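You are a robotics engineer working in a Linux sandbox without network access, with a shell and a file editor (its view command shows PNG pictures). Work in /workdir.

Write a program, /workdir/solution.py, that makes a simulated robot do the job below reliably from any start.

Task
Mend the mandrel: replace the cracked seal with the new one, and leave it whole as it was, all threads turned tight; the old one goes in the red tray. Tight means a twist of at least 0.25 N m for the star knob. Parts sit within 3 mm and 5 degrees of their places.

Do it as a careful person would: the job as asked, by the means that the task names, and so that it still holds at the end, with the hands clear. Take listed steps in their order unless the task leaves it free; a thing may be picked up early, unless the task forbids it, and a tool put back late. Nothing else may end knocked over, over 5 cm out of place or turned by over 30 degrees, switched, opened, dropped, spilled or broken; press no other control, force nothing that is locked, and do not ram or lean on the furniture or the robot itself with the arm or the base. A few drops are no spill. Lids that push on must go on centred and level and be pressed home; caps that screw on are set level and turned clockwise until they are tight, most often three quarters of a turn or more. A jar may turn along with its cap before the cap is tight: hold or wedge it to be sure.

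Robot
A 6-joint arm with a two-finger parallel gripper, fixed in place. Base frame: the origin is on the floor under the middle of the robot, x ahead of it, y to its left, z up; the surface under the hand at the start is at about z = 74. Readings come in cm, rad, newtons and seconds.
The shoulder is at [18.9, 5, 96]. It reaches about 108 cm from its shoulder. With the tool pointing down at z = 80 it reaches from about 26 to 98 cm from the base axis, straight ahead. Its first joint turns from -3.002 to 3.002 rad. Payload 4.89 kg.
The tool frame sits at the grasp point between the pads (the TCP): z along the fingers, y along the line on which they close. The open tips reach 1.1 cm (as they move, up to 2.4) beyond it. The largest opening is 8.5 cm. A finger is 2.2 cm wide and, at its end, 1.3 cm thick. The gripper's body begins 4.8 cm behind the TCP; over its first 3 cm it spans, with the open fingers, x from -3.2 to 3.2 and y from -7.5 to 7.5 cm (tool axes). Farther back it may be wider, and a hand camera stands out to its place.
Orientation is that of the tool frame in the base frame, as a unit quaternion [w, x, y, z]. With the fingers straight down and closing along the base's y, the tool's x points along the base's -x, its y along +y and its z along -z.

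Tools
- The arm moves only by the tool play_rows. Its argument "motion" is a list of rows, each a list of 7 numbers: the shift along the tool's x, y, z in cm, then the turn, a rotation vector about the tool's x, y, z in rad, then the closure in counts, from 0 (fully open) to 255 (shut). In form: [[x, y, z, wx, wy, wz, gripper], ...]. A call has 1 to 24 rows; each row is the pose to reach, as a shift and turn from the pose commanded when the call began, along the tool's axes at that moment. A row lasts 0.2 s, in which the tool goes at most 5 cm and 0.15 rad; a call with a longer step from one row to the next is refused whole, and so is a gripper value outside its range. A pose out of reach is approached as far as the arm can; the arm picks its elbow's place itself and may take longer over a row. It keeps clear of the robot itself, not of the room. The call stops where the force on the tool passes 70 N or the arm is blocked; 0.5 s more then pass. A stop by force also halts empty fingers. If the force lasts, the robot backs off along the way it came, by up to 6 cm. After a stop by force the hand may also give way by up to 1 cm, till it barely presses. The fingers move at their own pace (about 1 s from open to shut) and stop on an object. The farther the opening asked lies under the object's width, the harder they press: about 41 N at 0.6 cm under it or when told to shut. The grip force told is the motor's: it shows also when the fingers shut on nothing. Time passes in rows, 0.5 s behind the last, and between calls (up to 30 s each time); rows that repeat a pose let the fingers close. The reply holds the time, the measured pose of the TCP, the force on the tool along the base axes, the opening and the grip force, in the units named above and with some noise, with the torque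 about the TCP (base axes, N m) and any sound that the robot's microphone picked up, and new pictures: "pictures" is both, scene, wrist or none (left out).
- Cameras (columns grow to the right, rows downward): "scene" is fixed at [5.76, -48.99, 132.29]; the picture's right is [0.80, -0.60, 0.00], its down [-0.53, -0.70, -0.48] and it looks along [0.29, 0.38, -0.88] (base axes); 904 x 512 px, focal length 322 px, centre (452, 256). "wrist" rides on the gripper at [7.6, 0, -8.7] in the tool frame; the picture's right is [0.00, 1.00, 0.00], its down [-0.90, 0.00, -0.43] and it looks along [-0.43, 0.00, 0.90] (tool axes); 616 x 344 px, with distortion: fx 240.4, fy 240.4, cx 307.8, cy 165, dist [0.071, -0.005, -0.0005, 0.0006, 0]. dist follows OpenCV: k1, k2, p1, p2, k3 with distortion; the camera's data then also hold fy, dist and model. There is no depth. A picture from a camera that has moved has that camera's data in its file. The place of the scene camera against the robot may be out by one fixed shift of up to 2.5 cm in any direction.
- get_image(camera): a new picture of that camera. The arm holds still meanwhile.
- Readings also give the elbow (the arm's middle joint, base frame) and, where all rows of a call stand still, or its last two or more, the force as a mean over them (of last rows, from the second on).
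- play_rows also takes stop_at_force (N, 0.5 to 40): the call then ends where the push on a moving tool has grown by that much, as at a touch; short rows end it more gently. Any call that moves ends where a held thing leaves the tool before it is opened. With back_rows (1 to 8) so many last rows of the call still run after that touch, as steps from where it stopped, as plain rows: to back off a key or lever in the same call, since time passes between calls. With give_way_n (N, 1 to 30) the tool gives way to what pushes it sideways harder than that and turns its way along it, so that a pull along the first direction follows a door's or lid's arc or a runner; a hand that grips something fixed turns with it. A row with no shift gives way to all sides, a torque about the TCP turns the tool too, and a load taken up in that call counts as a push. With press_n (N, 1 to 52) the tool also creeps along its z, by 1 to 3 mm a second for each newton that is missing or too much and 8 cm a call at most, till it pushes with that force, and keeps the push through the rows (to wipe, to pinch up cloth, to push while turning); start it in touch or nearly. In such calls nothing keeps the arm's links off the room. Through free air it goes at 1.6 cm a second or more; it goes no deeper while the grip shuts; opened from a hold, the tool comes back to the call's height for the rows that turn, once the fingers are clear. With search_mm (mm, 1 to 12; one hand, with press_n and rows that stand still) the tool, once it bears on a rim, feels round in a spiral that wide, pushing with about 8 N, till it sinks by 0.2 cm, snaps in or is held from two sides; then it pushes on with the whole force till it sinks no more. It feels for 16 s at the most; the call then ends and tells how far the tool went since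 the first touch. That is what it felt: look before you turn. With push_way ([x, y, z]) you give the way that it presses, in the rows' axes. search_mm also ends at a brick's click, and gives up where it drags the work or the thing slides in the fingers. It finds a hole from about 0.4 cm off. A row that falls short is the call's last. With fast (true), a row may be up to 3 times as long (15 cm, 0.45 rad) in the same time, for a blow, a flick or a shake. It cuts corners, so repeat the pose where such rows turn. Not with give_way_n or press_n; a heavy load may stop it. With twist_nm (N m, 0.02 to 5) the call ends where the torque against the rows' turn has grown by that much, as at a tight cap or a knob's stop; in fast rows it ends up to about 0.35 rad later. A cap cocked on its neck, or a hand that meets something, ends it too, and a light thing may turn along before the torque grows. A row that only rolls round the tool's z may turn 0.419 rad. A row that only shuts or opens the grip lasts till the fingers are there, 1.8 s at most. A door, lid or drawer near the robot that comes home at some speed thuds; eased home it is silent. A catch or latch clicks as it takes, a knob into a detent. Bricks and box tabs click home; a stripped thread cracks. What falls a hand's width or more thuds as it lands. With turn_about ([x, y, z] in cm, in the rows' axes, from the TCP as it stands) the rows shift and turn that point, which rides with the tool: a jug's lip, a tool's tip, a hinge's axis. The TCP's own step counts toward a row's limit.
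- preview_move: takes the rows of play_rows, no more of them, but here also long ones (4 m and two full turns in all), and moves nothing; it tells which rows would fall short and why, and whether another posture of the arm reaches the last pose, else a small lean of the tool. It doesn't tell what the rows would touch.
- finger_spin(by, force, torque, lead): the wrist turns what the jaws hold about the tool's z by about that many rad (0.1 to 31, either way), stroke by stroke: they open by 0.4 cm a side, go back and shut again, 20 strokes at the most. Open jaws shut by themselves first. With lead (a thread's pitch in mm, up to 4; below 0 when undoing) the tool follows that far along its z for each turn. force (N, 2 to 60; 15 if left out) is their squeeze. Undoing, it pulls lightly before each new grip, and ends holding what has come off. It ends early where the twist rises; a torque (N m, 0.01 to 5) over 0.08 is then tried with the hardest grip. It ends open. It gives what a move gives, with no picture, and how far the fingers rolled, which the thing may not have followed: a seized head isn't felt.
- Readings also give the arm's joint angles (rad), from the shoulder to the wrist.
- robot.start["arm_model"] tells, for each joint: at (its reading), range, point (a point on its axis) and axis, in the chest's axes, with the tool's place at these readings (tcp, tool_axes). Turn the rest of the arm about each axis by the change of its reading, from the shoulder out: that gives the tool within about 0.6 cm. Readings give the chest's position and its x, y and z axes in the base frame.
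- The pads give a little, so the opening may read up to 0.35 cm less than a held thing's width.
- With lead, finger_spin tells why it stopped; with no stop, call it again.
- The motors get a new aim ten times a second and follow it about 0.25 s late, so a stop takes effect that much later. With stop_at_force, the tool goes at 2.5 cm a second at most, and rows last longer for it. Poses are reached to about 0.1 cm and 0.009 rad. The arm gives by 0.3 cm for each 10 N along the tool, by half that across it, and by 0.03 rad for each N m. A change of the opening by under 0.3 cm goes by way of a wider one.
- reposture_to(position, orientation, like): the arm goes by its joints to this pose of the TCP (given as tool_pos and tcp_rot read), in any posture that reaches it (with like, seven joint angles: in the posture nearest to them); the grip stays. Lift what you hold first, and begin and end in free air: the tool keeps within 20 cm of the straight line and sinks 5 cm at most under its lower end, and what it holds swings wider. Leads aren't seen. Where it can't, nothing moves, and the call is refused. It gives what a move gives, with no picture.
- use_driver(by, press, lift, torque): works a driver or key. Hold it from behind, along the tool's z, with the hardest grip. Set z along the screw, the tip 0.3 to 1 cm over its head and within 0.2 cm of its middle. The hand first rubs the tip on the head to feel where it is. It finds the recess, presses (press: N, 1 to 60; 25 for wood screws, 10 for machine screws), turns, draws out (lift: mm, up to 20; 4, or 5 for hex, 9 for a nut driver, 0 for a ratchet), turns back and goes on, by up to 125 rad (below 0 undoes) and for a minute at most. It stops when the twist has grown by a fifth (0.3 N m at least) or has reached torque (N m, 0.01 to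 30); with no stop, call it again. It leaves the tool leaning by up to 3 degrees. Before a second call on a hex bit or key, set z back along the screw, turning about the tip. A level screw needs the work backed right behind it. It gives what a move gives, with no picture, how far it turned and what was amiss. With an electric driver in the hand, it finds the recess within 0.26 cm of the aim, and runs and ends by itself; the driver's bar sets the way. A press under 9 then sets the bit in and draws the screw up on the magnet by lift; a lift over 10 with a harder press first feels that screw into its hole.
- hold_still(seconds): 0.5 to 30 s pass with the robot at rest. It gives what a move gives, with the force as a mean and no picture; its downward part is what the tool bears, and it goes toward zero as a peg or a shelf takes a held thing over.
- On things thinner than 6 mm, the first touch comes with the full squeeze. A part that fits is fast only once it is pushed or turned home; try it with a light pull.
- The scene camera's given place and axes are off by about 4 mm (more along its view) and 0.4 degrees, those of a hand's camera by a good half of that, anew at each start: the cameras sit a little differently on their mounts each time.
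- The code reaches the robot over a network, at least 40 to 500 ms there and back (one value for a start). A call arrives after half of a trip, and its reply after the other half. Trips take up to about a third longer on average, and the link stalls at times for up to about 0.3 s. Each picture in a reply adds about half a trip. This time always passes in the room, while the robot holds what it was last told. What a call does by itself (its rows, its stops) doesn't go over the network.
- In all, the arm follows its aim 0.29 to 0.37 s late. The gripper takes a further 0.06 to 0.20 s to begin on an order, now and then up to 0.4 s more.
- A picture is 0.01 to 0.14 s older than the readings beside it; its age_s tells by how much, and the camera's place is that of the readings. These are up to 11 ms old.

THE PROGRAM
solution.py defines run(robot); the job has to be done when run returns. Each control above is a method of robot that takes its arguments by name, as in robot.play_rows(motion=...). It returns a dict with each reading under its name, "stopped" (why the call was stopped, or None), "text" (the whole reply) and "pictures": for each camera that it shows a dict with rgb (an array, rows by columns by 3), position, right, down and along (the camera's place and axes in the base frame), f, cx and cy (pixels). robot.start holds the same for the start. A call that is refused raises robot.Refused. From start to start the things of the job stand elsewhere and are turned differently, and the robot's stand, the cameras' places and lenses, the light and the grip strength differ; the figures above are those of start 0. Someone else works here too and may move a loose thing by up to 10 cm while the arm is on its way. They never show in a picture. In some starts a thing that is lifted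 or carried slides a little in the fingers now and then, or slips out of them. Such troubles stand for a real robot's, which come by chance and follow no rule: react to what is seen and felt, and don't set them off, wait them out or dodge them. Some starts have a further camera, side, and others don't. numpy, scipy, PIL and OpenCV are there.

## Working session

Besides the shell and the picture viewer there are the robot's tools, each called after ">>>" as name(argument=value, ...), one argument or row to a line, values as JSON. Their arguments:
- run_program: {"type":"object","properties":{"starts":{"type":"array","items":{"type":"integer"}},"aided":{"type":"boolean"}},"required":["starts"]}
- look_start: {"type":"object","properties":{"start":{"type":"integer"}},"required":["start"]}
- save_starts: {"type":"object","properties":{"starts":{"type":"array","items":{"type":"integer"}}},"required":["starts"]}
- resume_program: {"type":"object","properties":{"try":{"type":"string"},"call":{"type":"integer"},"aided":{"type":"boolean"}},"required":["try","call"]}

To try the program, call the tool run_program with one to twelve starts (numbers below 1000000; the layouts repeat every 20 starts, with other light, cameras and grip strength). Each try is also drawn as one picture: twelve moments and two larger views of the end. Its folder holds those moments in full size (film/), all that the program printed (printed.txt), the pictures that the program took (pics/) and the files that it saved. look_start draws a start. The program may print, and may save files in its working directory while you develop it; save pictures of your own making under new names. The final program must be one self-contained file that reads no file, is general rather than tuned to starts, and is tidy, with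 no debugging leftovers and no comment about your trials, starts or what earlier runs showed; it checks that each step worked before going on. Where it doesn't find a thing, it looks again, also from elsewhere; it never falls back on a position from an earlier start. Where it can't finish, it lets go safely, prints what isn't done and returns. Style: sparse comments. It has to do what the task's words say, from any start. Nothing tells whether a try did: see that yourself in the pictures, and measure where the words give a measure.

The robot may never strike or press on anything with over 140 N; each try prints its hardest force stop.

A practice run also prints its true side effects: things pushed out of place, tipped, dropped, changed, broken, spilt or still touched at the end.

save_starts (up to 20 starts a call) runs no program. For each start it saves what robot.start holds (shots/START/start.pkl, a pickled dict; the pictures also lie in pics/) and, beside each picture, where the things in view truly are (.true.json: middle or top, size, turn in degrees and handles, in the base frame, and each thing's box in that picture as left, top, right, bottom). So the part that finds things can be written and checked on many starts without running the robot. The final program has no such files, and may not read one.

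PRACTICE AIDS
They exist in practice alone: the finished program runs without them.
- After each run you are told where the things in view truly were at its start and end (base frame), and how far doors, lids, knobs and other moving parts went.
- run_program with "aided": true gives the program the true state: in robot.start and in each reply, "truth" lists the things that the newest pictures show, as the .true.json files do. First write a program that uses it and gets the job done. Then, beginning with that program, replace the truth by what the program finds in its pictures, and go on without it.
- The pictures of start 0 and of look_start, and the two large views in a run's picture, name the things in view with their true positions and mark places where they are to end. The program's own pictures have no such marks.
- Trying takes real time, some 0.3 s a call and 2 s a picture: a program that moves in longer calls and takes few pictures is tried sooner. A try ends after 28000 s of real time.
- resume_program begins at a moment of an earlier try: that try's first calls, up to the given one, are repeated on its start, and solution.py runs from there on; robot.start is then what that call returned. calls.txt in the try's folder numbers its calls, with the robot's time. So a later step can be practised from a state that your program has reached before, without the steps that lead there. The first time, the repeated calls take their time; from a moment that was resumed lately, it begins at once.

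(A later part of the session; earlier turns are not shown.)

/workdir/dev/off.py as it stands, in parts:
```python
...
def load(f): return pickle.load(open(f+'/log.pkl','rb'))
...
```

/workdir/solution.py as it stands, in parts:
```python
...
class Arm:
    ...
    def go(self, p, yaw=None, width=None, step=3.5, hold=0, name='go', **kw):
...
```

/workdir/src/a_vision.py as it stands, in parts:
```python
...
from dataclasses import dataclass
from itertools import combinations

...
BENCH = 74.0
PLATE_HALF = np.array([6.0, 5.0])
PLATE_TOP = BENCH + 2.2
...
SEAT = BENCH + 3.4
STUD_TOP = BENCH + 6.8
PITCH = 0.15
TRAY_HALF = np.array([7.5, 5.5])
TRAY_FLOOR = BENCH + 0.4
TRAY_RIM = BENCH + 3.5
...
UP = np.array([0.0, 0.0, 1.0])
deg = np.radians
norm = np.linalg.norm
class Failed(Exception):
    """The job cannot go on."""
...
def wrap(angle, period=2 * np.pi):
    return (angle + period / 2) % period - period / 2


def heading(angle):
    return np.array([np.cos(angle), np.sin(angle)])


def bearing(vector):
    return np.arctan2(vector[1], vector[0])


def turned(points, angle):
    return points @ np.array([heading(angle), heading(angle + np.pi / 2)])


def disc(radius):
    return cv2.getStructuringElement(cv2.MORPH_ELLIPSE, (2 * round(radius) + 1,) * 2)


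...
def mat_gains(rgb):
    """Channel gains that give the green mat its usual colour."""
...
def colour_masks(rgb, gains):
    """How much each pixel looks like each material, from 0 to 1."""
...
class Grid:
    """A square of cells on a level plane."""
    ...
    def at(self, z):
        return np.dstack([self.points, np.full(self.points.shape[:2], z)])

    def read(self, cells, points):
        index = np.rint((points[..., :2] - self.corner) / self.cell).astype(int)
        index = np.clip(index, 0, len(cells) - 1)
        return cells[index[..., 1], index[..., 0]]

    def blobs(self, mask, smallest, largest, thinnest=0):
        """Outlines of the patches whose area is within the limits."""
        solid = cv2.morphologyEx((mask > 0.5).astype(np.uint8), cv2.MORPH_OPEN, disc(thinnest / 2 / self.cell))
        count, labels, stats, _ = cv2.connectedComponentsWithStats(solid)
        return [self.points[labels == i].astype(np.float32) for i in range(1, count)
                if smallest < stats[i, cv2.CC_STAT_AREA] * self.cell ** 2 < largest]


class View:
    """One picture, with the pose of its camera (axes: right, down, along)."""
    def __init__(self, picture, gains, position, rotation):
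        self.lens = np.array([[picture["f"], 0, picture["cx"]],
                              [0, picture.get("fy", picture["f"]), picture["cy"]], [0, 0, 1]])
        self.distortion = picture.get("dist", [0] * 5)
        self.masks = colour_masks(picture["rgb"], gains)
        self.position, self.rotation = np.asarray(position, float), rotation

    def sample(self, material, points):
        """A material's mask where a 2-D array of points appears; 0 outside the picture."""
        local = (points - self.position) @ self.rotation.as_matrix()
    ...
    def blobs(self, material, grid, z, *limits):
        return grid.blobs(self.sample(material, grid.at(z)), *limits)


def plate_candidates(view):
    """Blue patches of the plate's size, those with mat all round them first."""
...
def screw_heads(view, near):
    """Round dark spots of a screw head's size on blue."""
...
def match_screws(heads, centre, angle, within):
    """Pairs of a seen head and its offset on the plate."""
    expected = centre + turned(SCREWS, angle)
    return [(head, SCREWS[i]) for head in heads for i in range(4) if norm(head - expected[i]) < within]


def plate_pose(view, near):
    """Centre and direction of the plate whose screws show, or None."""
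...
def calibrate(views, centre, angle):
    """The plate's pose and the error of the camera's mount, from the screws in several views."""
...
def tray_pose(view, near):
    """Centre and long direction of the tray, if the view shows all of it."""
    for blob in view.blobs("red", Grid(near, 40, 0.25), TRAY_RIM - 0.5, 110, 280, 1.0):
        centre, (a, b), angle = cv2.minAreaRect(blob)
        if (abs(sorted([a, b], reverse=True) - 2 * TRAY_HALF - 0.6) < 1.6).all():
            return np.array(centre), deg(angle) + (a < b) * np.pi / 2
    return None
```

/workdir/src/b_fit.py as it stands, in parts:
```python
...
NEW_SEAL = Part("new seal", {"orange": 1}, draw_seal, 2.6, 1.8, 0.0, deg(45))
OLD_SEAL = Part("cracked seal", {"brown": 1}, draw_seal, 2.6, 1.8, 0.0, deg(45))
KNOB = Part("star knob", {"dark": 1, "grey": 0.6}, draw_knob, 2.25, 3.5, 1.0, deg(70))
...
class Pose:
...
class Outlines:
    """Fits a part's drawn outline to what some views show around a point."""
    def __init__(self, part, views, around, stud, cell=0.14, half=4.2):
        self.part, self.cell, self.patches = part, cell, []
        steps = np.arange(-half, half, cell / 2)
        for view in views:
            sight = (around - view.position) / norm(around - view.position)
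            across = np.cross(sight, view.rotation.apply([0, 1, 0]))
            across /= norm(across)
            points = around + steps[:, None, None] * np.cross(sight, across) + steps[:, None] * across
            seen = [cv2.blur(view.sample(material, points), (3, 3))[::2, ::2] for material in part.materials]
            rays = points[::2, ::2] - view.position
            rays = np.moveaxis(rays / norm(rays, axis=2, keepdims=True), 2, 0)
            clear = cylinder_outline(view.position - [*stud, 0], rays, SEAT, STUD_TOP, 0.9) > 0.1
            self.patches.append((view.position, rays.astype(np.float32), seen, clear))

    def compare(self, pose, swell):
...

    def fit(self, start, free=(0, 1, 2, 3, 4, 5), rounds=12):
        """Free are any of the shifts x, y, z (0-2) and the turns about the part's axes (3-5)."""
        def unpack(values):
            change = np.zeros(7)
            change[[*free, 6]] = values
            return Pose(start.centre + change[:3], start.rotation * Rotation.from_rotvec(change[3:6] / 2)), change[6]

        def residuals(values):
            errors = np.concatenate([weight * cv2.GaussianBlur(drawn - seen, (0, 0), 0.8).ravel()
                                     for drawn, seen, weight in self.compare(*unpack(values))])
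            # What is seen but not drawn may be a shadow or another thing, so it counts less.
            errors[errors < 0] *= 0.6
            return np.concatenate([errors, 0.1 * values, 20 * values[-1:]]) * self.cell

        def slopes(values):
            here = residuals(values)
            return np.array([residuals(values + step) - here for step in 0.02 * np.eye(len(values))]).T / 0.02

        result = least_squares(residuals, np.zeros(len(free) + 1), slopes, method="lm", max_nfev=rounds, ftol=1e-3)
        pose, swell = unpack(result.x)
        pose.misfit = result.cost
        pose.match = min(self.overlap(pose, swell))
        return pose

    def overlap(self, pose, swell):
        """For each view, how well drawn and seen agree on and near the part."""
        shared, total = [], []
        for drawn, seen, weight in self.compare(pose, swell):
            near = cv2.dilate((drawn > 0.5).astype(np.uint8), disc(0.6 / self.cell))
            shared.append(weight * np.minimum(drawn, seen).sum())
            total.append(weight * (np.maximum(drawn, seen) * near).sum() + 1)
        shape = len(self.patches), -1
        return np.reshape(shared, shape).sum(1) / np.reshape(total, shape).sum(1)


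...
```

```bash
cd /workdir; python3 - <<'E'
s=open('src/a_vision.py').read()
s=s.replace('''        self.masks = colour_masks(picture["rgb"], gains)
''','''        self.masks = colour_masks(picture["rgb"], gains)
        v, u = np.indices(picture["rgb"].shape[:2])
        fingers = (v - picture["cy"] > 0.1 * picture["f"]) & (abs(u - picture["cx"]) > 0.27 * picture["f"])
        self.masks["unhidden"] = np.float32(~fingers)
''')
open('src/a_vision.py','w').write(s)
s=open('src/b_fit.py').read()
s=s.replace('''STUD_TOP, 0.9) > 0.1
''','''STUD_TOP, 0.9) > 0.1
            clear &= view.sample("unhidden", points[::2, ::2]) > 0.9
''')
s=s.replace("        pose.match = min(self.overlap(pose, swell))","        pose.match = self.overlap(pose, swell)")
a=s.index('        """For each view, how well')
s=s[:a]+'''        """How well drawn and seen agree on and near the part, in the worst of the views."""
        sums = []
        for drawn, seen, weight in self.compare(pose, swell):
            near = cv2.dilate((drawn > 0.5).astype(np.uint8), disc(0.6 / self.cell))
            sums.append([weight * np.minimum(drawn, seen).sum(), weight * (np.maximum(drawn, seen) * near).sum()])
        shared, total = np.reshape(sums, (len(self.patches), -1, 2)).sum(1).T
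        shown = total * self.cell ** 2 > 4
        return min(shared[shown] / total[shown]) if 2 * shown.sum() > len(shown) else 0.0


def levelled(pose, upside_down=False):
    return Pose(pose.centre, Rotation.from_euler("ZX", [pose.spin, np.pi * upside_down]))


def fit_pose(part, views, around, stud):
    """The part's pose from several views, however it lies; level unless the views say otherwise."""
    rough = Outlines(part, views, around, stud, cell=0.35, half=5)
    if part is KNOB:
        level = [(spin, tilt, 0) for spin in (0, 30) for tilt in (0, 180)]
        tilted = [(way, tilt, 30) for way in range(0, 360, 60) for tilt in (40, 90, 140)]
    else:
        level = [(0, 0, 0)]
        tilted = [(way, tilt, 0) for way in range(0, 360, 60) for tilt in (25, 70)]

    def best(starts, free):
        poses = [rough.fit(Pose(around, Rotation.from_euler("ZYZ", start, degrees=True)), free) for start in starts]
        poses.sort(key=lambda pose: pose.misfit)
        return [fine.fit(pose, free) for pose in poses[:2]]

    fine = Outlines(part, views, around, stud, half=5)
    flat, free = (min(best(*group), key=lambda pose: pose.misfit)
                  for group in ((level, (0, 1, 2, 5)), (tilted, range(6))))
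    pose = flat if flat.misfit < 1.1 * free.misfit + 0.12 else free
    if part is not KNOB and pose.axis[2] < 0:
        pose.rotation = pose.rotation * Rotation.from_rotvec([np.pi, 0, 0])
    return pose
'''
s=s.replace('''def levelled(pose, upside_down=False):
    return Pose(pose.centre, Rotation.from_euler("ZX", [pose.spin, np.pi * upside_down]))


''','')
s=s.replace("def fit(self, start, free=(0, 1, 2, 3, 4, 5), rounds=12):","def fit(self, start, free):").replace("max_nfev=rounds","max_nfev=12")
open('src/b_fit.py','w').write(s)
E
cat > src/c_hand.py <<'E'


# ---------------------------------------------------------------- the hand

OPEN = 8.5
TRAVEL_Z = BENCH + 30
TURN_STEP = 0.13


def tool_rotation(yaw, lean=0.0):
    """Fingers down and the camera toward yaw; a lean lifts the camera's side."""
    return Rotation.from_euler("ZYX", np.stack(np.broadcast_arrays(yaw, -lean, np.pi), -1))


def measured_pose(reply):
    w, x, y, z = reply["tcp_rot"]
    return np.array(reply["tool_pos"], float), Rotation.from_quat([x, y, z, w])


def camera_pose(picture):
    axes = np.transpose([picture["right"], picture["down"], picture["along"]])
    return np.array(picture["position"], float), Rotation.from_matrix(axes)


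def hand_points(width):
    """Points on the outside of the fingers, body, camera and wrist, in the tool's axes."""
    tip = np.interp(width, [4.2, 5.2, 7.0, OPEN], [2.3, 2.1, 1.65, 1.1])
    points = [[x, side * (width / 2 + out), tip - back] for side in (-1, 1) for x in (-1.1, 0, 1.1)
              for out, back in ((0, 0), (0.65, 0), (1.3, 0), (2, 3), (3, 4.5))]
    points += [[x, y, z] for x in (-3.2, 0, 3.2) for y in np.linspace(-7.5, 7.5, 9) for z in (-4.8, -7)]
    points += [[x, y, -7] for x in (5, 7.5, 10) for y in np.linspace(-4.5, 4.5, 5)]
    points += [[*(5 * heading(a)), -z] for a in deg(np.arange(0, 360, 30)) for z in range(9, 30, 2)]
    return np.array(points)


class Hand:
    """Moves the tool and keeps track of its commanded pose, which is steadier than the readings."""

    def __init__(self, robot):
        self.robot, self.reply = robot, robot.start
        self.place, self.rotation = measured_pose(robot.start)
        self.yaw = bearing(self.rotation.apply([1, 0, 0]))
        self.lean = 0.0
        self.width = OPEN
        self.held_width = None
        self.load = np.zeros((0, 3))

    @property
    def pose(self):
        return np.array([*self.place, self.yaw, self.lean])

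    @property
    def force(self):
        return np.array(self.reply.get("mean force", self.reply["wrist_force"]))

    def points(self):
        return np.vstack([hand_points(self.held_width or self.width), self.load])

    def yaw_room(self, place):
        """The yaw at which the last joint would be mid-range over a place."""
        swing = wrap(bearing(place) - bearing(self.place))
        return self.yaw + self.reply["joint angles"][-1] + swing

    def rows(self, poses):
        shifts = self.rotation.inv().apply(poses[:, :3] - self.place)
        turns = (self.rotation.inv() * tool_rotation(poses[:, 3], poses[:, 4])).as_rotvec()
        closure = np.clip((OPEN - self.width) * 30, 0, 255)
        return np.c_[shifts, turns, np.full(len(poses), closure)].tolist()

    def reaches(self, pose):
        return "short" not in self.robot.preview_move(motion=self.rows(np.array([pose], float)))["text"]

    def play(self, poses, rows, **options):
        """One call; returns whether it ran to its end."""
        start = self.pose
        self.reply = self.robot.play_rows(motion=rows, **options)
        place, rotation = measured_pose(self.reply)
        arrived = not self.reply["stopped"] and norm(place - poses[-1, :3]) < 1.5
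        if arrived and "press_n" not in options:
            self.place, (self.yaw, self.lean) = poses[-1, :3], poses[-1, 3:]
            self.rotation = tool_rotation(self.yaw, self.lean)
        else:
            straight_down = "stop_at_force" in options and norm(poses[-1, :2] - start[:2]) < 0.01
            self.place = np.array([*start[:2], place[2]]) if straight_down else place
            self.rotation = rotation
            x = rotation.apply([1, 0, 0])
            middle = (start[3] + poses[-1, 3]) / 2
            self.yaw, self.lean = middle + wrap(bearing(x) - middle), np.arcsin(x[2])
        if self.held_width and self.reply["grip_width"] < self.held_width - 1.2:
            self.held_width, self.load = None, self.load[:0]
            raise Slipped
        return arrived

    def follow(self, waypoints, step=3.5, settle=0, pictures=None, **options):
        """Goes through poses (x, y, z, yaw, lean), at most step cm a row; False if stopped."""
        poses = [self.pose]
        for end in waypoints:
            change = end - poses[-1]
            count = int(max(norm(change[:3]) / step, norm(change[3:]) / TURN_STEP) + 0.999) or 1
            poses.extend(np.linspace(poses[-1], end, count + 1)[1:])
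        poses = np.array(poses[1:] + poses[-1:] * settle)
        calls = np.array_split(poses, (len(poses) + 22) // 23)
        for call in calls:
            if pictures and call is calls[-1]:
                options["pictures"] = pictures
            if not self.play(call, self.rows(call), **options):
                return False
        return True

    def move(self, place, yaw=None, lean=None, **options):
        pose = [*place, self.yaw if yaw is None else yaw, self.lean if lean is None else lean]
        return self.follow([np.array(pose)], **options)

    def feel_to(self, z, step=0.2, force=5):
        """Straight up or down until something touches; True if nothing did."""
        return self.move([*self.place[:2], z], step=step, stop_at_force=force)

    def roll(self, angle, rise=0.0, rate=0.39, settle=0, **options):
        """Turns about the tool's axis, clockwise from above for a positive angle."""
        shares = np.linspace(0, 1, int(abs(angle) / rate) + 2)[1:]
        shares = np.r_[shares, [1] * settle][:, None]
        rows = shares * [0, 0, -rise, 0, 0, angle, 0] + [0, 0, 0, 0, 0, 0, np.clip((OPEN - self.width) * 30, 0, 255)]
        return self.play(self.pose + shares * [0, 0, rise, -angle, 0], rows.tolist(), **options)

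    def fingers(self, width):
        self.width, self.held_width, self.load = width, None, self.load[:0]
        self.roll(0)
        return self.reply["grip_width"]

    def hold(self, points):
        """Notes that the shut fingers hold a part with these points."""
        self.held_width = self.reply["grip_width"]
        self.load = self.rotation.inv().apply(points - self.place)

    def steady(self):
        """Draws the tracked pose a little toward the readings; call it at rest in free air."""
        place, rotation = measured_pose(self.reply)
        self.place = self.place + 0.3 * (place - self.place)
        self.rotation = self.rotation * Rotation.from_rotvec(0.3 * (self.rotation.inv() * rotation).as_rotvec())


# ---------------------------------------------------------------- the bench

class Bench:
    """A map of what stands how high, and of where the mat is free."""

    def __init__(self, stud, plate_angle, front):
        self.stud, self.plate_angle, self.front = stud, plate_angle, front
        self.grid = Grid(stud, 70, 0.25)
        self.mat = np.zeros(self.grid.points.shape[:2], bool)
        self.card = self.mat.copy()
        self.bare = []
        self.tray = None
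        self.parts = {}

    def add(self, view):
        plane = self.grid.at(BENCH)
        mat, bare, white, blue = (view.sample(m, plane) > 0.5 for m in ("mat", "bare", "white", "blue"))
        self.mat |= cv2.morphologyEx(np.uint8(mat), cv2.MORPH_OPEN, disc(4)) > 0
        self.bare = [*self.bare[-3:], bare]
        for blob in self.grid.blobs(white, 60, np.inf, 0.8):
            inside = self.hull(blob)
            if blue[inside].mean() > 0.04:
                self.card |= inside
        self.tray = tray_pose(view, self.stud) or self.tray

    def hull(self, points):
        corners = (cv2.convexHull(np.float32(points)) - self.grid.corner) / self.grid.cell
        return cv2.fillConvexPoly(np.zeros(self.mat.shape, np.uint8), np.int32(corners), 1) > 0

    def box(self, centre, angle, half):
        return (abs(turned(self.grid.points - centre, -angle)) < half).all(2)

    def circle(self, centre, radius):
        return norm(self.grid.points - centre[:2], axis=2) < radius

    def heights(self, without=None):
        """The height of each cell, leaving out one part."""
        top = np.where(np.any(self.bare, 0), BENCH, BENCH + 1)
        if without in self.parts:
            top[self.circle(self.parts[without].centre, without.radius + 0.4)] = BENCH
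        if self.tray:
            top[self.box(*self.tray, TRAY_HALF)] = TRAY_RIM
            top[self.box(*self.tray, TRAY_HALF - 0.6)] = TRAY_FLOOR
        top[self.box(self.stud, self.plate_angle, PLATE_HALF)] = PLATE_TOP
        top[self.circle(self.stud, 2.3)] = SEAT
        top[self.circle(self.stud, 1.0)] = STUD_TOP
        for part, pose in self.parts.items():
            if part is not without:
                points = part.points(pose)
                top = np.maximum(top, self.hull(points[:, :2]) * points[:, 2].max())
        # The instruction card leans back from its foot.
        card = self.card & ~self.mat
        depth = sum(self.grid.read(card, self.grid.points + k * heading(self.front)) for k in range(10))
        return np.maximum(top, BENCH + 2.7 * card * depth).astype(np.float32)

    def widened(self, heights, margin):
        return cv2.dilate(heights, disc(margin / self.grid.cell))

    def resting_z(self, heights, points, pose):
        """The tool's height at which the first of its points would touch."""
        offsets = tool_rotation(*pose[3:]).apply(points)
        return (self.grid.read(heights, offsets[:, :2] + pose[:2]) - offsets[:, 2]).max()

    def free_spots(self, near):
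        """Roomy places on the mat, close by and well in from its edge, the best first."""
        def depth(cells):
            return cv2.distanceTransform(np.uint8(cells), cv2.DIST_L2, 5) * self.grid.cell

        largest = max(self.grid.blobs(self.mat, 0, np.inf), key=len)
        on_mat = self.hull(largest)
        taken = cv2.morphologyEx(np.uint8(self.heights() > BENCH), cv2.MORPH_OPEN, disc(1)) > 0
        room = depth(on_mat & ~taken)
        cost = (norm(self.grid.points - near[:2], axis=2) - 4 * np.minimum(room, 6.5)
                - np.minimum(depth(on_mat), 18) + np.maximum(norm(self.grid.points, axis=2) - 80, 0) * 3)
        cost[room < 4] = np.inf
        spots = []
        while len(spots) < 6 and np.isfinite(cost.min()):
            spots.append(self.grid.points.reshape(-1, 2)[cost.argmin()])
            cost[self.circle(spots[-1], 6)] = np.inf
        return spots
E
cat > src/d_job.py <<'E'


# ---------------------------------------------------------------- the job

TIGHT = 0.5
ATTEMPTS = 8


class Job:
    def __init__(self, robot):
        self.robot, self.hand = robot, Hand(robot)
        position, rotation = camera_pose(robot.start["pictures"]["wrist"])
        inverse = self.hand.rotation.inv()
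        self.mount = inverse.apply(position - self.hand.place), inverse * rotation
        self.gains = self.bench = None
        self.home = self.hand.yaw
        self.half_turns = 0

    # ------------------------------------------------------------ moving and looking

    def view(self):
        """The wrist picture of the last move."""
        hand, picture = self.hand, self.hand.reply["pictures"]["wrist"]
        hand.steady()
        gains = mat_gains(picture["rgb"]) if self.gains is None else self.gains
        view = View(picture, gains, hand.place + hand.rotation.apply(self.mount[0]), hand.rotation * self.mount[1])
        if self.bench:
            self.bench.add(view)
        return view

    def scene_view(self):
        picture = self.robot.get_image(camera="scene")["pictures"]["scene"]
        return View(picture, mat_gains(picture["rgb"]), *camera_pose(picture))

    def travel(self, place, yaw, lean=0.0, held=None, **options):
        """To a pose, clear of what is on the map.

        A part is carried slowly and low, so that it does not bounce far if it slips out.
        """
        hand, end = self.hand, np.array([*place, yaw, lean])
        change = end - hand.pose
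        step = 1.2 if held else 3.5
        rows = int(max(norm(change[:2]) / step, norm(change[3:]) / TURN_STEP)) + 1
        poses = np.linspace(hand.pose, end, 4 * rows + 1)
        if self.bench:
            heights = self.bench.widened(self.bench.heights(without=held), 0.8)
            points = hand.points()
            needed = np.array([self.bench.resting_z(heights, points, pose) for pose in poses]) + (1.5 if held else 2)
            apart = abs(np.subtract.outer(*[np.arange(len(poses))] * 2))
            needed = np.minimum((needed - np.maximum(apart - 2, 0) * step / 4).max(1), TRAVEL_Z)
        else:
            needed = np.full(len(poses), max(hand.place[2], place[2]))
        poses[:, 2] = needed if held else np.maximum(poses[:, 2], needed)
        poses[0, 2] = max(poses[0, 2], hand.place[2])
        end[2] = max(end[2], poses[-1, 2]) if self.bench else end[2]
        if not hand.follow([*poses[::4], end], step=step, **options):
            raise Failed("the arm was stopped on its way")

    def look(self, spot, z, yaw):
        """A picture from over a spot, or from as near to it as the arm reaches."""
        spot = np.array(spot[:2], float)
        for _ in range(25):
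            if self.hand.reaches([*spot, z + 2, self.hand.yaw, 0]):
                break
            spot -= 2 * heading(bearing(spot)) * np.sign(norm(spot) - 50)
        self.hand.width = OPEN
        self.travel([*spot, z], yaw, settle=1, pictures="wrist")
        return self.view()

    def align(self):
        """Corrects the tracked place of the hand by the plate's screws."""
        self.hand.move(self.hand.place, settle=1, pictures="wrist")
        stud, angle = self.bench.stud, self.bench.plate_angle
        pairs = match_screws(screw_heads(self.view(), stud), stud, angle, 0.7)
        if len(pairs) >= 2:
            self.hand.place[:2] -= np.mean([head - stud - turned(screw, angle) for head, screw in pairs], 0)

    # ------------------------------------------------------------ finding things

    def plate_guesses(self):
        picture = self.robot.start["pictures"]["wrist"]
        views = [View(picture, mat_gains(picture["rgb"]), *camera_pose(picture)), self.scene_view()]
        found = sorted((entry for view in views for entry in plate_candidates(view)), key=lambda entry: -entry[0])
        yield from (centre for _, centre in found[:3])
        start = bearing(self.robot.start["tool_pos"])
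        for swing in (0, -30, 30, -60, 60, -90, 90):
            spot = 62 * heading(start + deg(swing))
            found = plate_candidates(self.look(spot, TRAVEL_Z + 4, self.hand.yaw_room(spot)))
            yield from (centre for _, centre in sorted(found, key=lambda entry: -entry[0])[:2])

    def find_mandrel(self):
        hand = self.hand
        hand.move([*hand.place[:2], max(hand.place[2], TRAVEL_Z)], lean=0)
        for guess in self.plate_guesses():
            middle = hand.yaw_room(guess)
            view = self.look(guess + 4 * heading(middle), TRAVEL_Z, middle)
            plate = plate_pose(view, guess)
            if plate and self.measure_mandrel(*plate):
                return
        raise Failed("the mandrel was not found")

    def measure_mandrel(self, centre, angle):
        """Looks at the plate from round about, which also shows how the camera sits on the hand."""
        hand = self.hand
        middle = hand.yaw_room(centre)
        front = middle + wrap(angle + np.pi / 2 - middle, np.pi)
        self.home = np.clip(front, middle - deg(40), middle + deg(40))
        views = [self.look(centre, TRAVEL_Z, self.home)]
        self.gains = mat_gains(hand.reply["pictures"]["wrist"]["rgb"])
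        views += [self.look(centre, BENCH + up, self.home + deg(turn))
                  for up, turn in ((22, 55), (16, 110), (13, 0), (16, -110), (22, -55))]
        result = calibrate(views, centre, angle)
        if result is None:
            self.gains = None
            hand.move([*hand.place[:2], TRAVEL_Z], self.home)
            return False
        centre, angle, shift, twist = result
        self.mount = self.mount[0] + self.mount[1].apply(shift), self.mount[1] * twist
        self.bench = Bench(centre, angle, front)
        for view in views:
            view.position, view.rotation = view.position + view.rotation.apply(shift), view.rotation * twist
            self.bench.add(view)
        for part, z in ((OLD_SEAL, SEAT + 0.9), (KNOB, SEAT + 3.55)):
            self.bench.parts[part] = Pose(np.array([*centre, z]), Rotation.identity())
        return True

    def sightings(self, part, view):
        """Places where the view shows a patch of the part's colour and size."""
        grid = Grid(self.bench.stud, 70, 0.2)
        spots = [blob.mean(0) for material in part.materials
                 for blob in view.blobs(material, grid, BENCH + 2.5, 4, 42, 0.9)
                 if cv2.minEnclosingCircle(blob)[1] < 4.8]
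        return [spot for spot in spots if not self.bench.grid.read(self.bench.card & ~self.bench.mat, spot)]

    def overviews(self, near):
        """Views of ever more of the bench."""
        yield self.look(near, BENCH + 22, self.home)
        yield self.look(near, TRAVEL_Z, self.home + deg(60))
        yield self.scene_view()
        for aside, ahead in ((0, 12), (-25, 5), (25, 5), (-25, -12), (25, -12), (-50, 0), (50, 0)):
            spot = self.bench.stud + turned(np.array([ahead, aside]), self.bench.front)
            yield self.look(spot, TRAVEL_Z, self.hand.yaw_room(spot))

    def locate(self, part):
        """The part's pose, searched for from where it was last known."""
        known = self.bench.parts.get(part)
        near = known.centre[:2] if known else self.bench.stud
        for _ in range(2):
            tried = []
            for view in self.overviews(near):
                spots = sorted(self.sightings(part, view), key=lambda spot: norm(spot - near))
                for spot in spots[:4]:
                    if all(norm(spot - other) > 2.5 for other in tried):
                        tried.append(spot)
                        pose = self.inspect(part, spot)
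                        if pose:
                            self.bench.parts[part] = pose
                            return pose
        raise Failed(f"the {part.name} was not found")

    def inspect(self, part, spot):
        """The pose of the part near a spot, from three sides; None if it is not there."""
        for _ in range(3):
            views = [self.look(spot, BENCH + 13, self.home + deg(turn)) for turn in (-85, 85, 0)]
            seen = [[s for s in self.sightings(part, view) if norm(s - spot) < 12] for view in views]
            nearest = [min(spots, key=lambda s: norm(s - spot)) for spots in seen if spots]
            close = [s for s in nearest if norm(s - spot) < 3.5]
            pose = fit_pose(part, views, np.array([*np.mean(close or [spot], 0), BENCH + 2.5]), self.bench.stud)
            bottom = part.points(pose)[:, 2].min()
            if pose.match > (0.55 if part is KNOB else 0.72) and BENCH - 0.8 < bottom < STUD_TOP + 2:
                if bottom < BENCH + 0.35:
                    pose.centre[2] += BENCH - bottom
                return pose
            if not seen[-1] or norm(nearest[-1] - spot) < 1:
                return None
            spot = nearest[-1]
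        return None

    def locate_tray(self):
        near = self.bench.tray[0] if self.bench.tray else self.bench.stud
        for view in self.overviews(near):
            tray = tray_pose(view, self.bench.stud)
            tray = tray and tray_pose(self.look(tray[0] - 3 * heading(self.home), BENCH + 22, self.home), tray[0])
            if tray:
                self.bench.tray = tray
                return
        raise Failed("the red tray was not found")

    # ------------------------------------------------------------ picking and placing

    def grasp_poses(self, part, pose):
        """Tool poses from which to shut on the part, the most promising first."""
        bench, width = self.bench, 2 * part.radius + 1.3
        middle = self.hand.yaw_room(pose.centre)
        if deg(10) < pose.tilt < deg(170):
            yaws = bearing(pose.axis) + np.pi * np.arange(-2, 4)
        elif part is KNOB:
            yaws = pose.spin + deg(np.arange(-360, 540, 60))
        else:
            yaws = self.home + deg(np.arange(-90, 91, 15))
        yaws = yaws[(abs(yaws - middle) < deg(160)) & (abs(yaws - self.home) < deg(170))]
        heights = [bench.widened(bench.heights(without=part), margin) for margin in (0.25, 0.75)]
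        grip = pose.centre + part.grip_point * pose.axis
        bottom = part.points(pose)[:, 2].min()
        ranked = []
        for yaw in yaws:
            for lean in deg([0, -12, -24, 12, 24]):
                back = -tool_rotation(yaw, lean).apply(UP)
                z = max(grip[2] + back[2], bottom + 0.4 + 2.1 * back[2] + 1.1 * abs(np.sin(lean)))
                tool = np.array([*(grip + back * (z - grip[2]) / back[2]), yaw, lean])
                clash = sum(max(0, bench.resting_z(h, hand_points(width), tool) - z) for h in heights)
                wrong_way = part is KNOB and heading(yaw) @ pose.axis[:2] < -0.5
                ranked.append((clash + 0.25 * abs(yaw - self.home) + 20 * abs(lean) + 2 * wrong_way, tool))
        return [tool for _, tool in sorted(ranked, key=lambda entry: entry[0])]

    def pick(self, part, pose, skip):
        """Shuts the fingers on the part and lifts it; False if that did not work."""
        hand = self.hand
        reached = (tool for tool in self.grasp_poses(part, pose) if hand.reaches(tool + [0, 0, 6, 0, 0]))
        choices = list(islice(reached, skip + 1))
        if not choices:
            raise Failed(f"the {part.name} is out of reach")
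        tool = choices[-1]
        hand.width = 2 * part.radius + 1.3
        self.travel(tool[:3] + 6 * UP, *tool[3:], settle=1, pictures="wrist")
        now = Outlines(part, [self.view()], pose.centre, self.bench.stud).fit(pose, (0, 1))
        if now.match < 0.7 * pose.match or norm(now.centre - pose.centre) > 0.8:
            return False
        tool[:3] += now.centre - pose.centre
        hand.move([*tool[:2], hand.place[2]])
        if not hand.feel_to(tool[2], step=0.3):
            hand.feel_to(hand.place[2] + 0.5, force=15)
        if hand.place[2] < tool[2] + 1.4 and abs(hand.fingers(0) - 2 * part.radius) < 0.7:
            hand.hold(part.points(now))
            on_stud = norm(pose.centre[:2] - self.bench.stud) < 2.5
            rise = max(STUD_TOP + 1.5 - part.points(pose)[:, 2].min(), 1) if on_stud else 1.5
            if hand.feel_to(hand.place[2] + rise, step=0.5, force=20):
                self.bench.parts[part] = now
                return True
            hand.feel_to(tool[2])
        self.release(part)
        return False

    def release(self, part):
        hand = self.hand
        if hand.held_width:
            self.note(part)
        hand.fingers(2 * part.radius + 1.5)
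        hand.feel_to(hand.place[2] + 1.5, step=0.5, force=15)
        hand.move(hand.place + 5 * UP, step=2)

    def note(self, part):
        """Maps the part as standing under the hand."""
        centre = self.hand.place + self.hand.rotation.apply(self.hand.load).mean(0)
        self.bench.parts[part] = Pose(centre, Rotation.identity())

    def lower(self, part, floor):
        """Sets the held part down on what is under it and lets go."""
        hand = self.hand
        hand.feel_to(floor - hand.rotation.apply(hand.load)[:, 2].min() - 0.5)
        self.release(part)

    def stand_aside(self, part):
        """Sets the held part down on free mat, leaning the hand to bring it nearer upright."""
        hand, bench = self.hand, self.bench
        axis = hand.rotation.inv().apply(bench.parts[part].axis)
        lean = np.clip(np.arctan2(axis[0], -axis[2]), -np.pi, np.pi)
        if abs(lean) > deg(150):
            lean = part.most_lean
        lean = np.clip(lean - np.clip(lean, -deg(3), deg(3)) * (abs(lean) < deg(3)), deg(-30), part.most_lean)
        self.travel(hand.place, self.home, hand.lean, held=part, settle=1, pictures="wrist")
        self.view()
        heights = bench.widened(bench.heights(without=part), 1.0)
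        ranked = []
        for rank, spot in enumerate(bench.free_spots(hand.place)):
            # Leaning across the arm's plane keeps the wrist joints off the bench.
            middle = hand.yaw_room(spot)
            yaws = [self.home] if abs(lean) < deg(31) else middle + deg([-110, -90, -70, 70, 90, 110])
            for yaw in yaws:
                z = BENCH - tool_rotation(yaw, lean).apply(hand.load)[:, 2].min()
                tool = np.array([*spot, z, yaw, lean])
                clash = max(0, bench.resting_z(heights, hand_points(hand.held_width + 2), tool) - z)
                ranked.append((clash + 0.2 * rank + 0.1 * abs(yaw - self.home), tool))
        for _, tool in sorted(ranked, key=lambda entry: entry[0]):
            if hand.reaches(tool) and hand.reaches(tool + [0, 0, 8, 0, 0]):
                if abs(lean - hand.lean) > deg(5):
                    self.travel(tool[:3], tool[3], hand.lean, held=part)
                self.travel(tool[:3], *tool[3:], held=part)
                self.lower(part, BENCH)
                self.travel(hand.place, hand.yaw)
                return
        raise Failed(f"there is no free place for the {part.name}")

    def bring(self, part, is_there, put):
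        """Looks for the part, picks it up and puts it, until it is seen to be there."""
        misses = 0
        for _ in range(ATTEMPTS):
            pose = self.locate(part)
            if is_there(pose):
                return pose
            try:
                if not self.pick(part, pose, skip=misses // 2):
                    misses += 1
                elif pose.tilt > deg(6) or abs(self.hand.lean) > deg(3):
                    self.stand_aside(part)
                else:
                    put(part)
            except Slipped:
                self.after_slip(part)
        raise Failed(f"the {part.name} could not be brought to its place")

    def after_slip(self, part):
        print(f"The {part.name} slipped out of the fingers; looking for it.")
        self.bench.parts[part] = Pose(np.array([*self.hand.place[:2], BENCH + 2]), Rotation.identity())
        self.hand.move(self.hand.place + 6 * UP, step=2)
        self.travel(self.hand.place, self.hand.yaw)

    def put_in_tray(self, part):
        hand = self.hand
        for _ in range(4):
            centre, angle = self.bench.tray
            yaw = self.home + wrap(angle + np.pi / 2 - self.home, np.pi)
            self.travel([*centre, TRAY_RIM + 1.5 + part.height + 1], yaw, held=part, settle=1, pictures="wrist")
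            floor = Grid(centre, 4, 0.25).at(TRAY_FLOOR)
            view = self.view()
            if view.sample("mat", floor).mean() < 0.02 and view.sample("red", floor).mean() > 0.2:
                return self.lower(part, TRAY_FLOOR)
            hand.move([*hand.place[:2], BENCH + 20], step=2, settle=1, pictures="wrist")
            self.view()
        self.stand_aside(part)
        self.locate_tray()

    def put_on_stud(self, part):
        """Lowers the held part over the stud, feeling for the way in if it stops high."""
        hand, stud = self.hand, self.bench.stud
        below = -hand.rotation.apply(hand.load)[:, 2].min()
        seated = (STUD_TOP - 0.75 if part is KNOB else SEAT) + below
        self.travel([*stud, STUD_TOP + 1.5 + below], self.home, held=part)
        self.align()
        hand.move([*stud, hand.place[2]], settle=1)
        hand.feel_to(seated - 1)
        found = hand.place[2] < seated + 0.15
        if not found:
            still = np.array([hand.pose] * 3)
            found = not hand.play(still, hand.rows(still), press_n=8, search_mm=6)
            found &= hand.place[2] < STUD_TOP + below + (0.7 if part is KNOB else -0.5)
            hand.move(hand.place + 0.15 * UP)
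        if found:
            self.release(part)
        else:
            hand.feel_to(STUD_TOP + 2 + below, step=0.5, force=20)
            self.stand_aside(part)

    # ------------------------------------------------------------ the knob's thread

    def straddle(self, pose, turn):
        """Brings the open fingers down beside the flats of the knob on the stud."""
        hand, stud = self.hand, self.bench.stud
        middle = hand.yaw_room(stud)
        wanted = np.clip(self.home, middle - deg(25), middle + deg(25))
        yaw = wanted + wrap(pose.spin - wanted, deg(60)) + turn
        z = pose.centre[2] + KNOB.height / 2
        hand.width = 2 * KNOB.radius + 1.3
        self.travel([*stud, z + 5], yaw)
        self.align()
        hand.move([*stud, hand.place[2]])
        if not hand.feel_to(z, step=0.4, force=8):
            raise Failed("the fingers did not get round the star knob")

    def grip_knob(self):
        if abs(self.hand.fingers(0) - 2 * KNOB.radius) > 0.8:
            raise Failed("the fingers lost the star knob")

    def unscrew(self, pose):
        """Half turns under a light pull, until the knob comes away; returns their number."""
        hand, pull = self.hand, 0.25
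        self.straddle(pose, -np.pi / 2)
        for count in range(1, 40):
            self.grip_knob()
            hand.roll(-np.pi, rise=PITCH / 2 + pull, settle=2)
            z = hand.place[2]
            if hand.force[2] > -3.5:
                hand.hold(KNOB.points(Pose(hand.place - KNOB.height / 2 * UP, Rotation.identity())))
                self.half_turns = count
                if hand.feel_to(z + 0.8, step=0.1, force=7):
                    hand.feel_to(STUD_TOP + 1.5 + KNOB.height, step=0.5, force=20)
                    return
                hand.move([*hand.place[:2], z])
            hand.fingers(2 * KNOB.radius + 1.2)
            hand.roll(np.pi, rise=-pull)
        raise Failed("the star knob did not come off")

    def screw_on(self, pose):
        """Half turns until the knob is tight; returns how many it took, or None."""
        hand = self.hand
        self.straddle(pose, np.pi / 2)
        start = hand.yaw
        for count in range(1, self.half_turns + 9):
            self.grip_knob()
            free = hand.roll(np.pi, rise=-PITCH / 2, rate=0.135, twist_nm=0.3)
            if not free and self.tighten():
                return count
            hand.fingers(2 * KNOB.radius + 1.2)
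            back = deg(60) * np.floor((start - hand.yaw) / deg(60) + 0.2)
            hand.roll(-back)
        return None

    def tighten(self):
        """Small turns until the twist holds well above the limit."""
        twists = [0.0]
        for _ in range(14):
            self.hand.roll(0.035, settle=2)
            twists.append(self.hand.reply["ft_torque"][2])
            if min(twists[-2:]) >= TIGHT:
                return True
        return False

    # ------------------------------------------------------------ the steps

    def on_stud(self, pose, lowest, highest):
        centred = norm(pose.centre[:2] - self.bench.stud) < 0.35
        return centred and pose.tilt < deg(8) and lowest < pose.centre[2] < highest

    def knob_on_stud(self, pose):
        return self.on_stud(pose, SEAT + 3, STUD_TOP + 1.5)

    def in_tray(self, pose):
        self.locate_tray()
        centre, angle = self.bench.tray
        inside = (abs(turned(pose.centre[:2] - centre, -angle)) < TRAY_HALF - 1.5).all()
        return inside and pose.centre[2] < TRAY_FLOOR + 2

    def take_knob_off(self):
        pose = self.locate(KNOB)
        if not self.knob_on_stud(pose):
            raise Failed("the star knob is not on the mandrel")
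        try:
            self.unscrew(pose)
            self.stand_aside(KNOB)
        except Slipped:
            self.after_slip(KNOB)
        self.bring(KNOB, lambda pose: norm(pose.centre[:2] - self.bench.stud) > 8.5 and pose.tilt < deg(6),
                   self.stand_aside)

    def discard_old_seal(self):
        self.bring(OLD_SEAL, self.in_tray, self.put_in_tray)

    def fit_new_seal(self):
        self.bring(NEW_SEAL, lambda pose: self.on_stud(pose, SEAT, SEAT + 1.5), self.put_on_stud)

    def put_knob_back(self):
        for _ in range(3):
            count = self.screw_on(self.bring(KNOB, self.knob_on_stud, self.put_on_stud))
            self.release(KNOB)
            if count and count >= self.half_turns - 3:
                return
            needed = self.half_turns
            self.take_knob_off()
            self.half_turns = needed
        raise Failed("the star knob would not screw home")

    def let_go(self):
        """Sets down what is held and takes the hand clear."""
        hand = self.hand
        try:
            if hand.held_width:
                hand.feel_to(BENCH + 1)
        except Slipped:
            pass
        hand.fingers(max(hand.reply["grip_width"], 6.8))
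        hand.move([*hand.place[:2], max(hand.place[2], BENCH + 24)], step=2)


def run(robot):
    job = Job(robot)
    steps = [
        ("find the mandrel", job.find_mandrel),
        ("take the star knob off", job.take_knob_off),
        ("put the cracked seal in the red tray", job.discard_old_seal),
        ("fit the new seal", job.fit_new_seal),
        ("screw the star knob on tight", job.put_knob_back),
        ("check that the cracked seal is still in the tray", job.discard_old_seal),
    ]
    for i, (_, step) in enumerate(steps):
        try:
            step()
        except (Failed, robot.Refused) as error:
            print(f"Stopped: {error}. Not done: {'; '.join(name for name, _ in steps[i:])}.")
            break
    job.let_go()
E
sed -i 's/from itertools import combinations/from itertools import combinations, islice/' src/a_vision.py
cat > dev/tail.py <<'E'


# ======== development logging
import pickle, time, traceback, sys
np.set_printoptions(precision=2, suppress=True, linewidth=200)
LOG = open('log.txt', 'w'); REC = []; STATE = {'n': 0, 'truth': {}}
def say(*a): print(*a, file=LOG, flush=True)
class Proxy:
    def __init__(s, r): s.r = r; s.start = r.start; s.Refused = r.Refused
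    def __getattr__(s, name):
        def call(**kw):
            r = getattr(s.r, name)(**kw); STATE['n'] += 1
            for x in r.get('truth', []): STATE['truth'][x['name']] = x
            who = [f.name for f in traceback.extract_stack()[:-1] if f.name not in ('w', 'play', 'follow', 'run', '_run', '<module>')][-3:]
            if name == 'play_rows':
                extra = [l[:70] for l in r['text'].split('\n') if not l.startswith(('chest', 'elbow', 'joint', 'time', 'tool', 'tcp', 'wrist', 'mean', 'ft_', 'grip'))]
                x = measured_pose(r)[1].apply([1, 0, 0])
                say(STATE['n'], '.'.join(who), 't', r['time_s'], 'p', r['tool_pos'], 'yaw %.0f lean %.0f' % (np.degrees(bearing(x)), np.degrees(np.arcsin(x[2]))), 'F', r.get('mean force', r['wrist_force']), 'Mz', r['ft_torque'][2], 'w', r['grip_width'], *extra)
            elif name == 'preview_move' and 'short' in r['text']: say(STATE['n'], who, r['text'][:110])
            return r
        return call
def show(x):
    if isinstance(x, Pose): return 'Pose %s tilt %.0f spin %.0f match %.2f misfit %.2f' % (x.centre, np.degrees(x.tilt), np.degrees(x.spin), x.match, x.misfit)
    if isinstance(x, Part):
        t = STATE['truth'].get(x.name); return x.name + (' <%s tilt %s yaw %s>' % (t['centre'], t['tilt'], t['yaw']) if t else '')
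    if isinstance(x, (list, tuple)): return '[' + ', '.join(map(show, x[:4])) + ']'
    if isinstance(x, (np.ndarray, bool, int, float, np.bool_, type(None))): return str(x)
    return '.'
def trace(owner, name):
    f = getattr(owner, name) if isinstance(owner, type) else owner[name]
    def w(*a, **k):
        t0 = time.process_time(); r = f(*a, **k)
        say('  #', name, *[show(x) for x in a if show(x) != '.' and show(x)[:2] != '[.'], '->', show(r), 'cpu %.1f' % (time.process_time() - t0)); return r
    setattr(owner, name, w) if isinstance(owner, type) else owner.__setitem__(name, w)
for n in ('fit_pose', 'plate_pose', 'calibrate'): trace(globals(), n)
for n in ('inspect', 'pick', 'stand_aside', 'put_on_stud', 'put_in_tray', 'unscrew', 'screw_on', 'in_tray', 'after_slip'): trace(Job, n)
trace(Bench, 'free_spots')
_view = Job.view
def view(self):
    v = _view(self)
    REC.append(dict(n=STATE['n'], who=[f.name for f in traceback.extract_stack()[-6:-1]], picture=self.hand.reply['pictures']['wrist'], gains=self.gains, position=v.position, rotation=v.rotation.as_matrix(), truth=self.hand.reply.get('truth'), stud=self.bench and self.bench.stud))
    return v
Job.view = view
_fit = Outlines.fit
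def fit(self, start, free):
    p = _fit(self, start, free)
    if len(self.patches) == 1: say('  # hover', show(self.part), show(p), 'moved', p.centre - start.centre)
    return p
Outlines.fit = fit
_run = run
def run(robot):
    try: _run(Proxy(robot))
    finally: pickle.dump(REC, open('views.pkl', 'wb'))
E
cat > dev/build.sh <<'E'
cd /workdir; cat src/a_vision.py src/b_fit.py src/c_hand.py src/d_job.py "$@" > solution.py; python3 -m py_compile solution.py && wc -l solution.py
E
sh dev/build.sh dev/tail.py
```

```text
1164 solution.py
```

>>> run_program(
  starts=[1,3],
  aided=true,
)

```text
start 1: the program ran to its end; ended at 702 s after 299 calls; force stops 0; side effects: none; picture: runs/013_start1/film.png
truly, at the start (base frame, cm): new seal middle [39.4, -73.6, 74.9], turned -117.0 degrees; star knob middle [35.0, -56.0, 80.9], turned -180.0 degrees; cracked seal middle [35.0, -56.0, 78.3], turned -180.0 degrees; red tray top [14.2, -67.0, 74.4], turned -179.0 degrees; tray middle [14.2, -67.0, 75.7], turned -179.0 degrees
truly, at the end (base frame, cm): new seal middle [35.0, -56.0, 78.3], turned -117.0 degrees; star knob middle [35.0, -56.0, 80.9], turned 101.0 degrees; cracked seal middle [14.3, -67.1, 75.3], turned -178.0 degrees; red tray top [14.2, -67.0, 74.4], turned -179.0 degrees; tray middle [14.2, -67.0, 75.7], turned -179.0 degrees; ball valve lever middle [0.6, -91.5, 78.8], turned to 0.0 degrees (shut 90.0, open 0.0); ball valve middle [2.0, -91.0, 76.2], turned -160.0 degrees; brass coupling middle [-11.0, -89.0, 75.4], turned 150.0 degrees
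truly, parts that move: ball valve lever turns from 90 (shut) to 0 (open) degrees: 0 at the start, 0 to 0 on the way, 0 at the end

start 3: the program ran to its end; ended at 986 s after 359 calls; force stops 0; side effects: none; picture: runs/013_start3/film.png
truly, at the start (base frame, cm): new seal middle [52.0, -54.8, 74.9], turned 129.0 degrees; star knob middle [40.0, -46.0, 80.9], turned -180.0 degrees; cracked seal middle [40.0, -46.0, 78.3], turned -180.0 degrees; red tray top [22.2, -47.5, 74.4], turned 162.0 degrees; tray middle [22.2, -47.5, 75.7], turned 162.0 degrees
truly, at the end (base frame, cm): new seal middle [40.0, -46.0, 78.3], turned 125.0 degrees; star knob middle [40.0, -46.0, 80.9], turned 27.0 degrees; cracked seal middle [22.2, -47.3, 75.3], turned 155.0 degrees; red tray top [22.2, -47.6, 74.4], turned 162.0 degrees; tray middle [22.2, -47.6, 75.7], turned 162.0 degrees; ball valve lever middle [5.6, -81.5, 78.8], turned to 0.0 degrees (shut 90.0, open 0.0); ball valve middle [7.0, -81.0, 76.2], turned -160.0 degrees
truly, parts that move: ball valve lever turns from 90 (shut) to 0 (open) degrees: 0 at the start, 0 to 0 on the way, 0 at the end
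The star knob slipped out of the fingers; looking for it.
```

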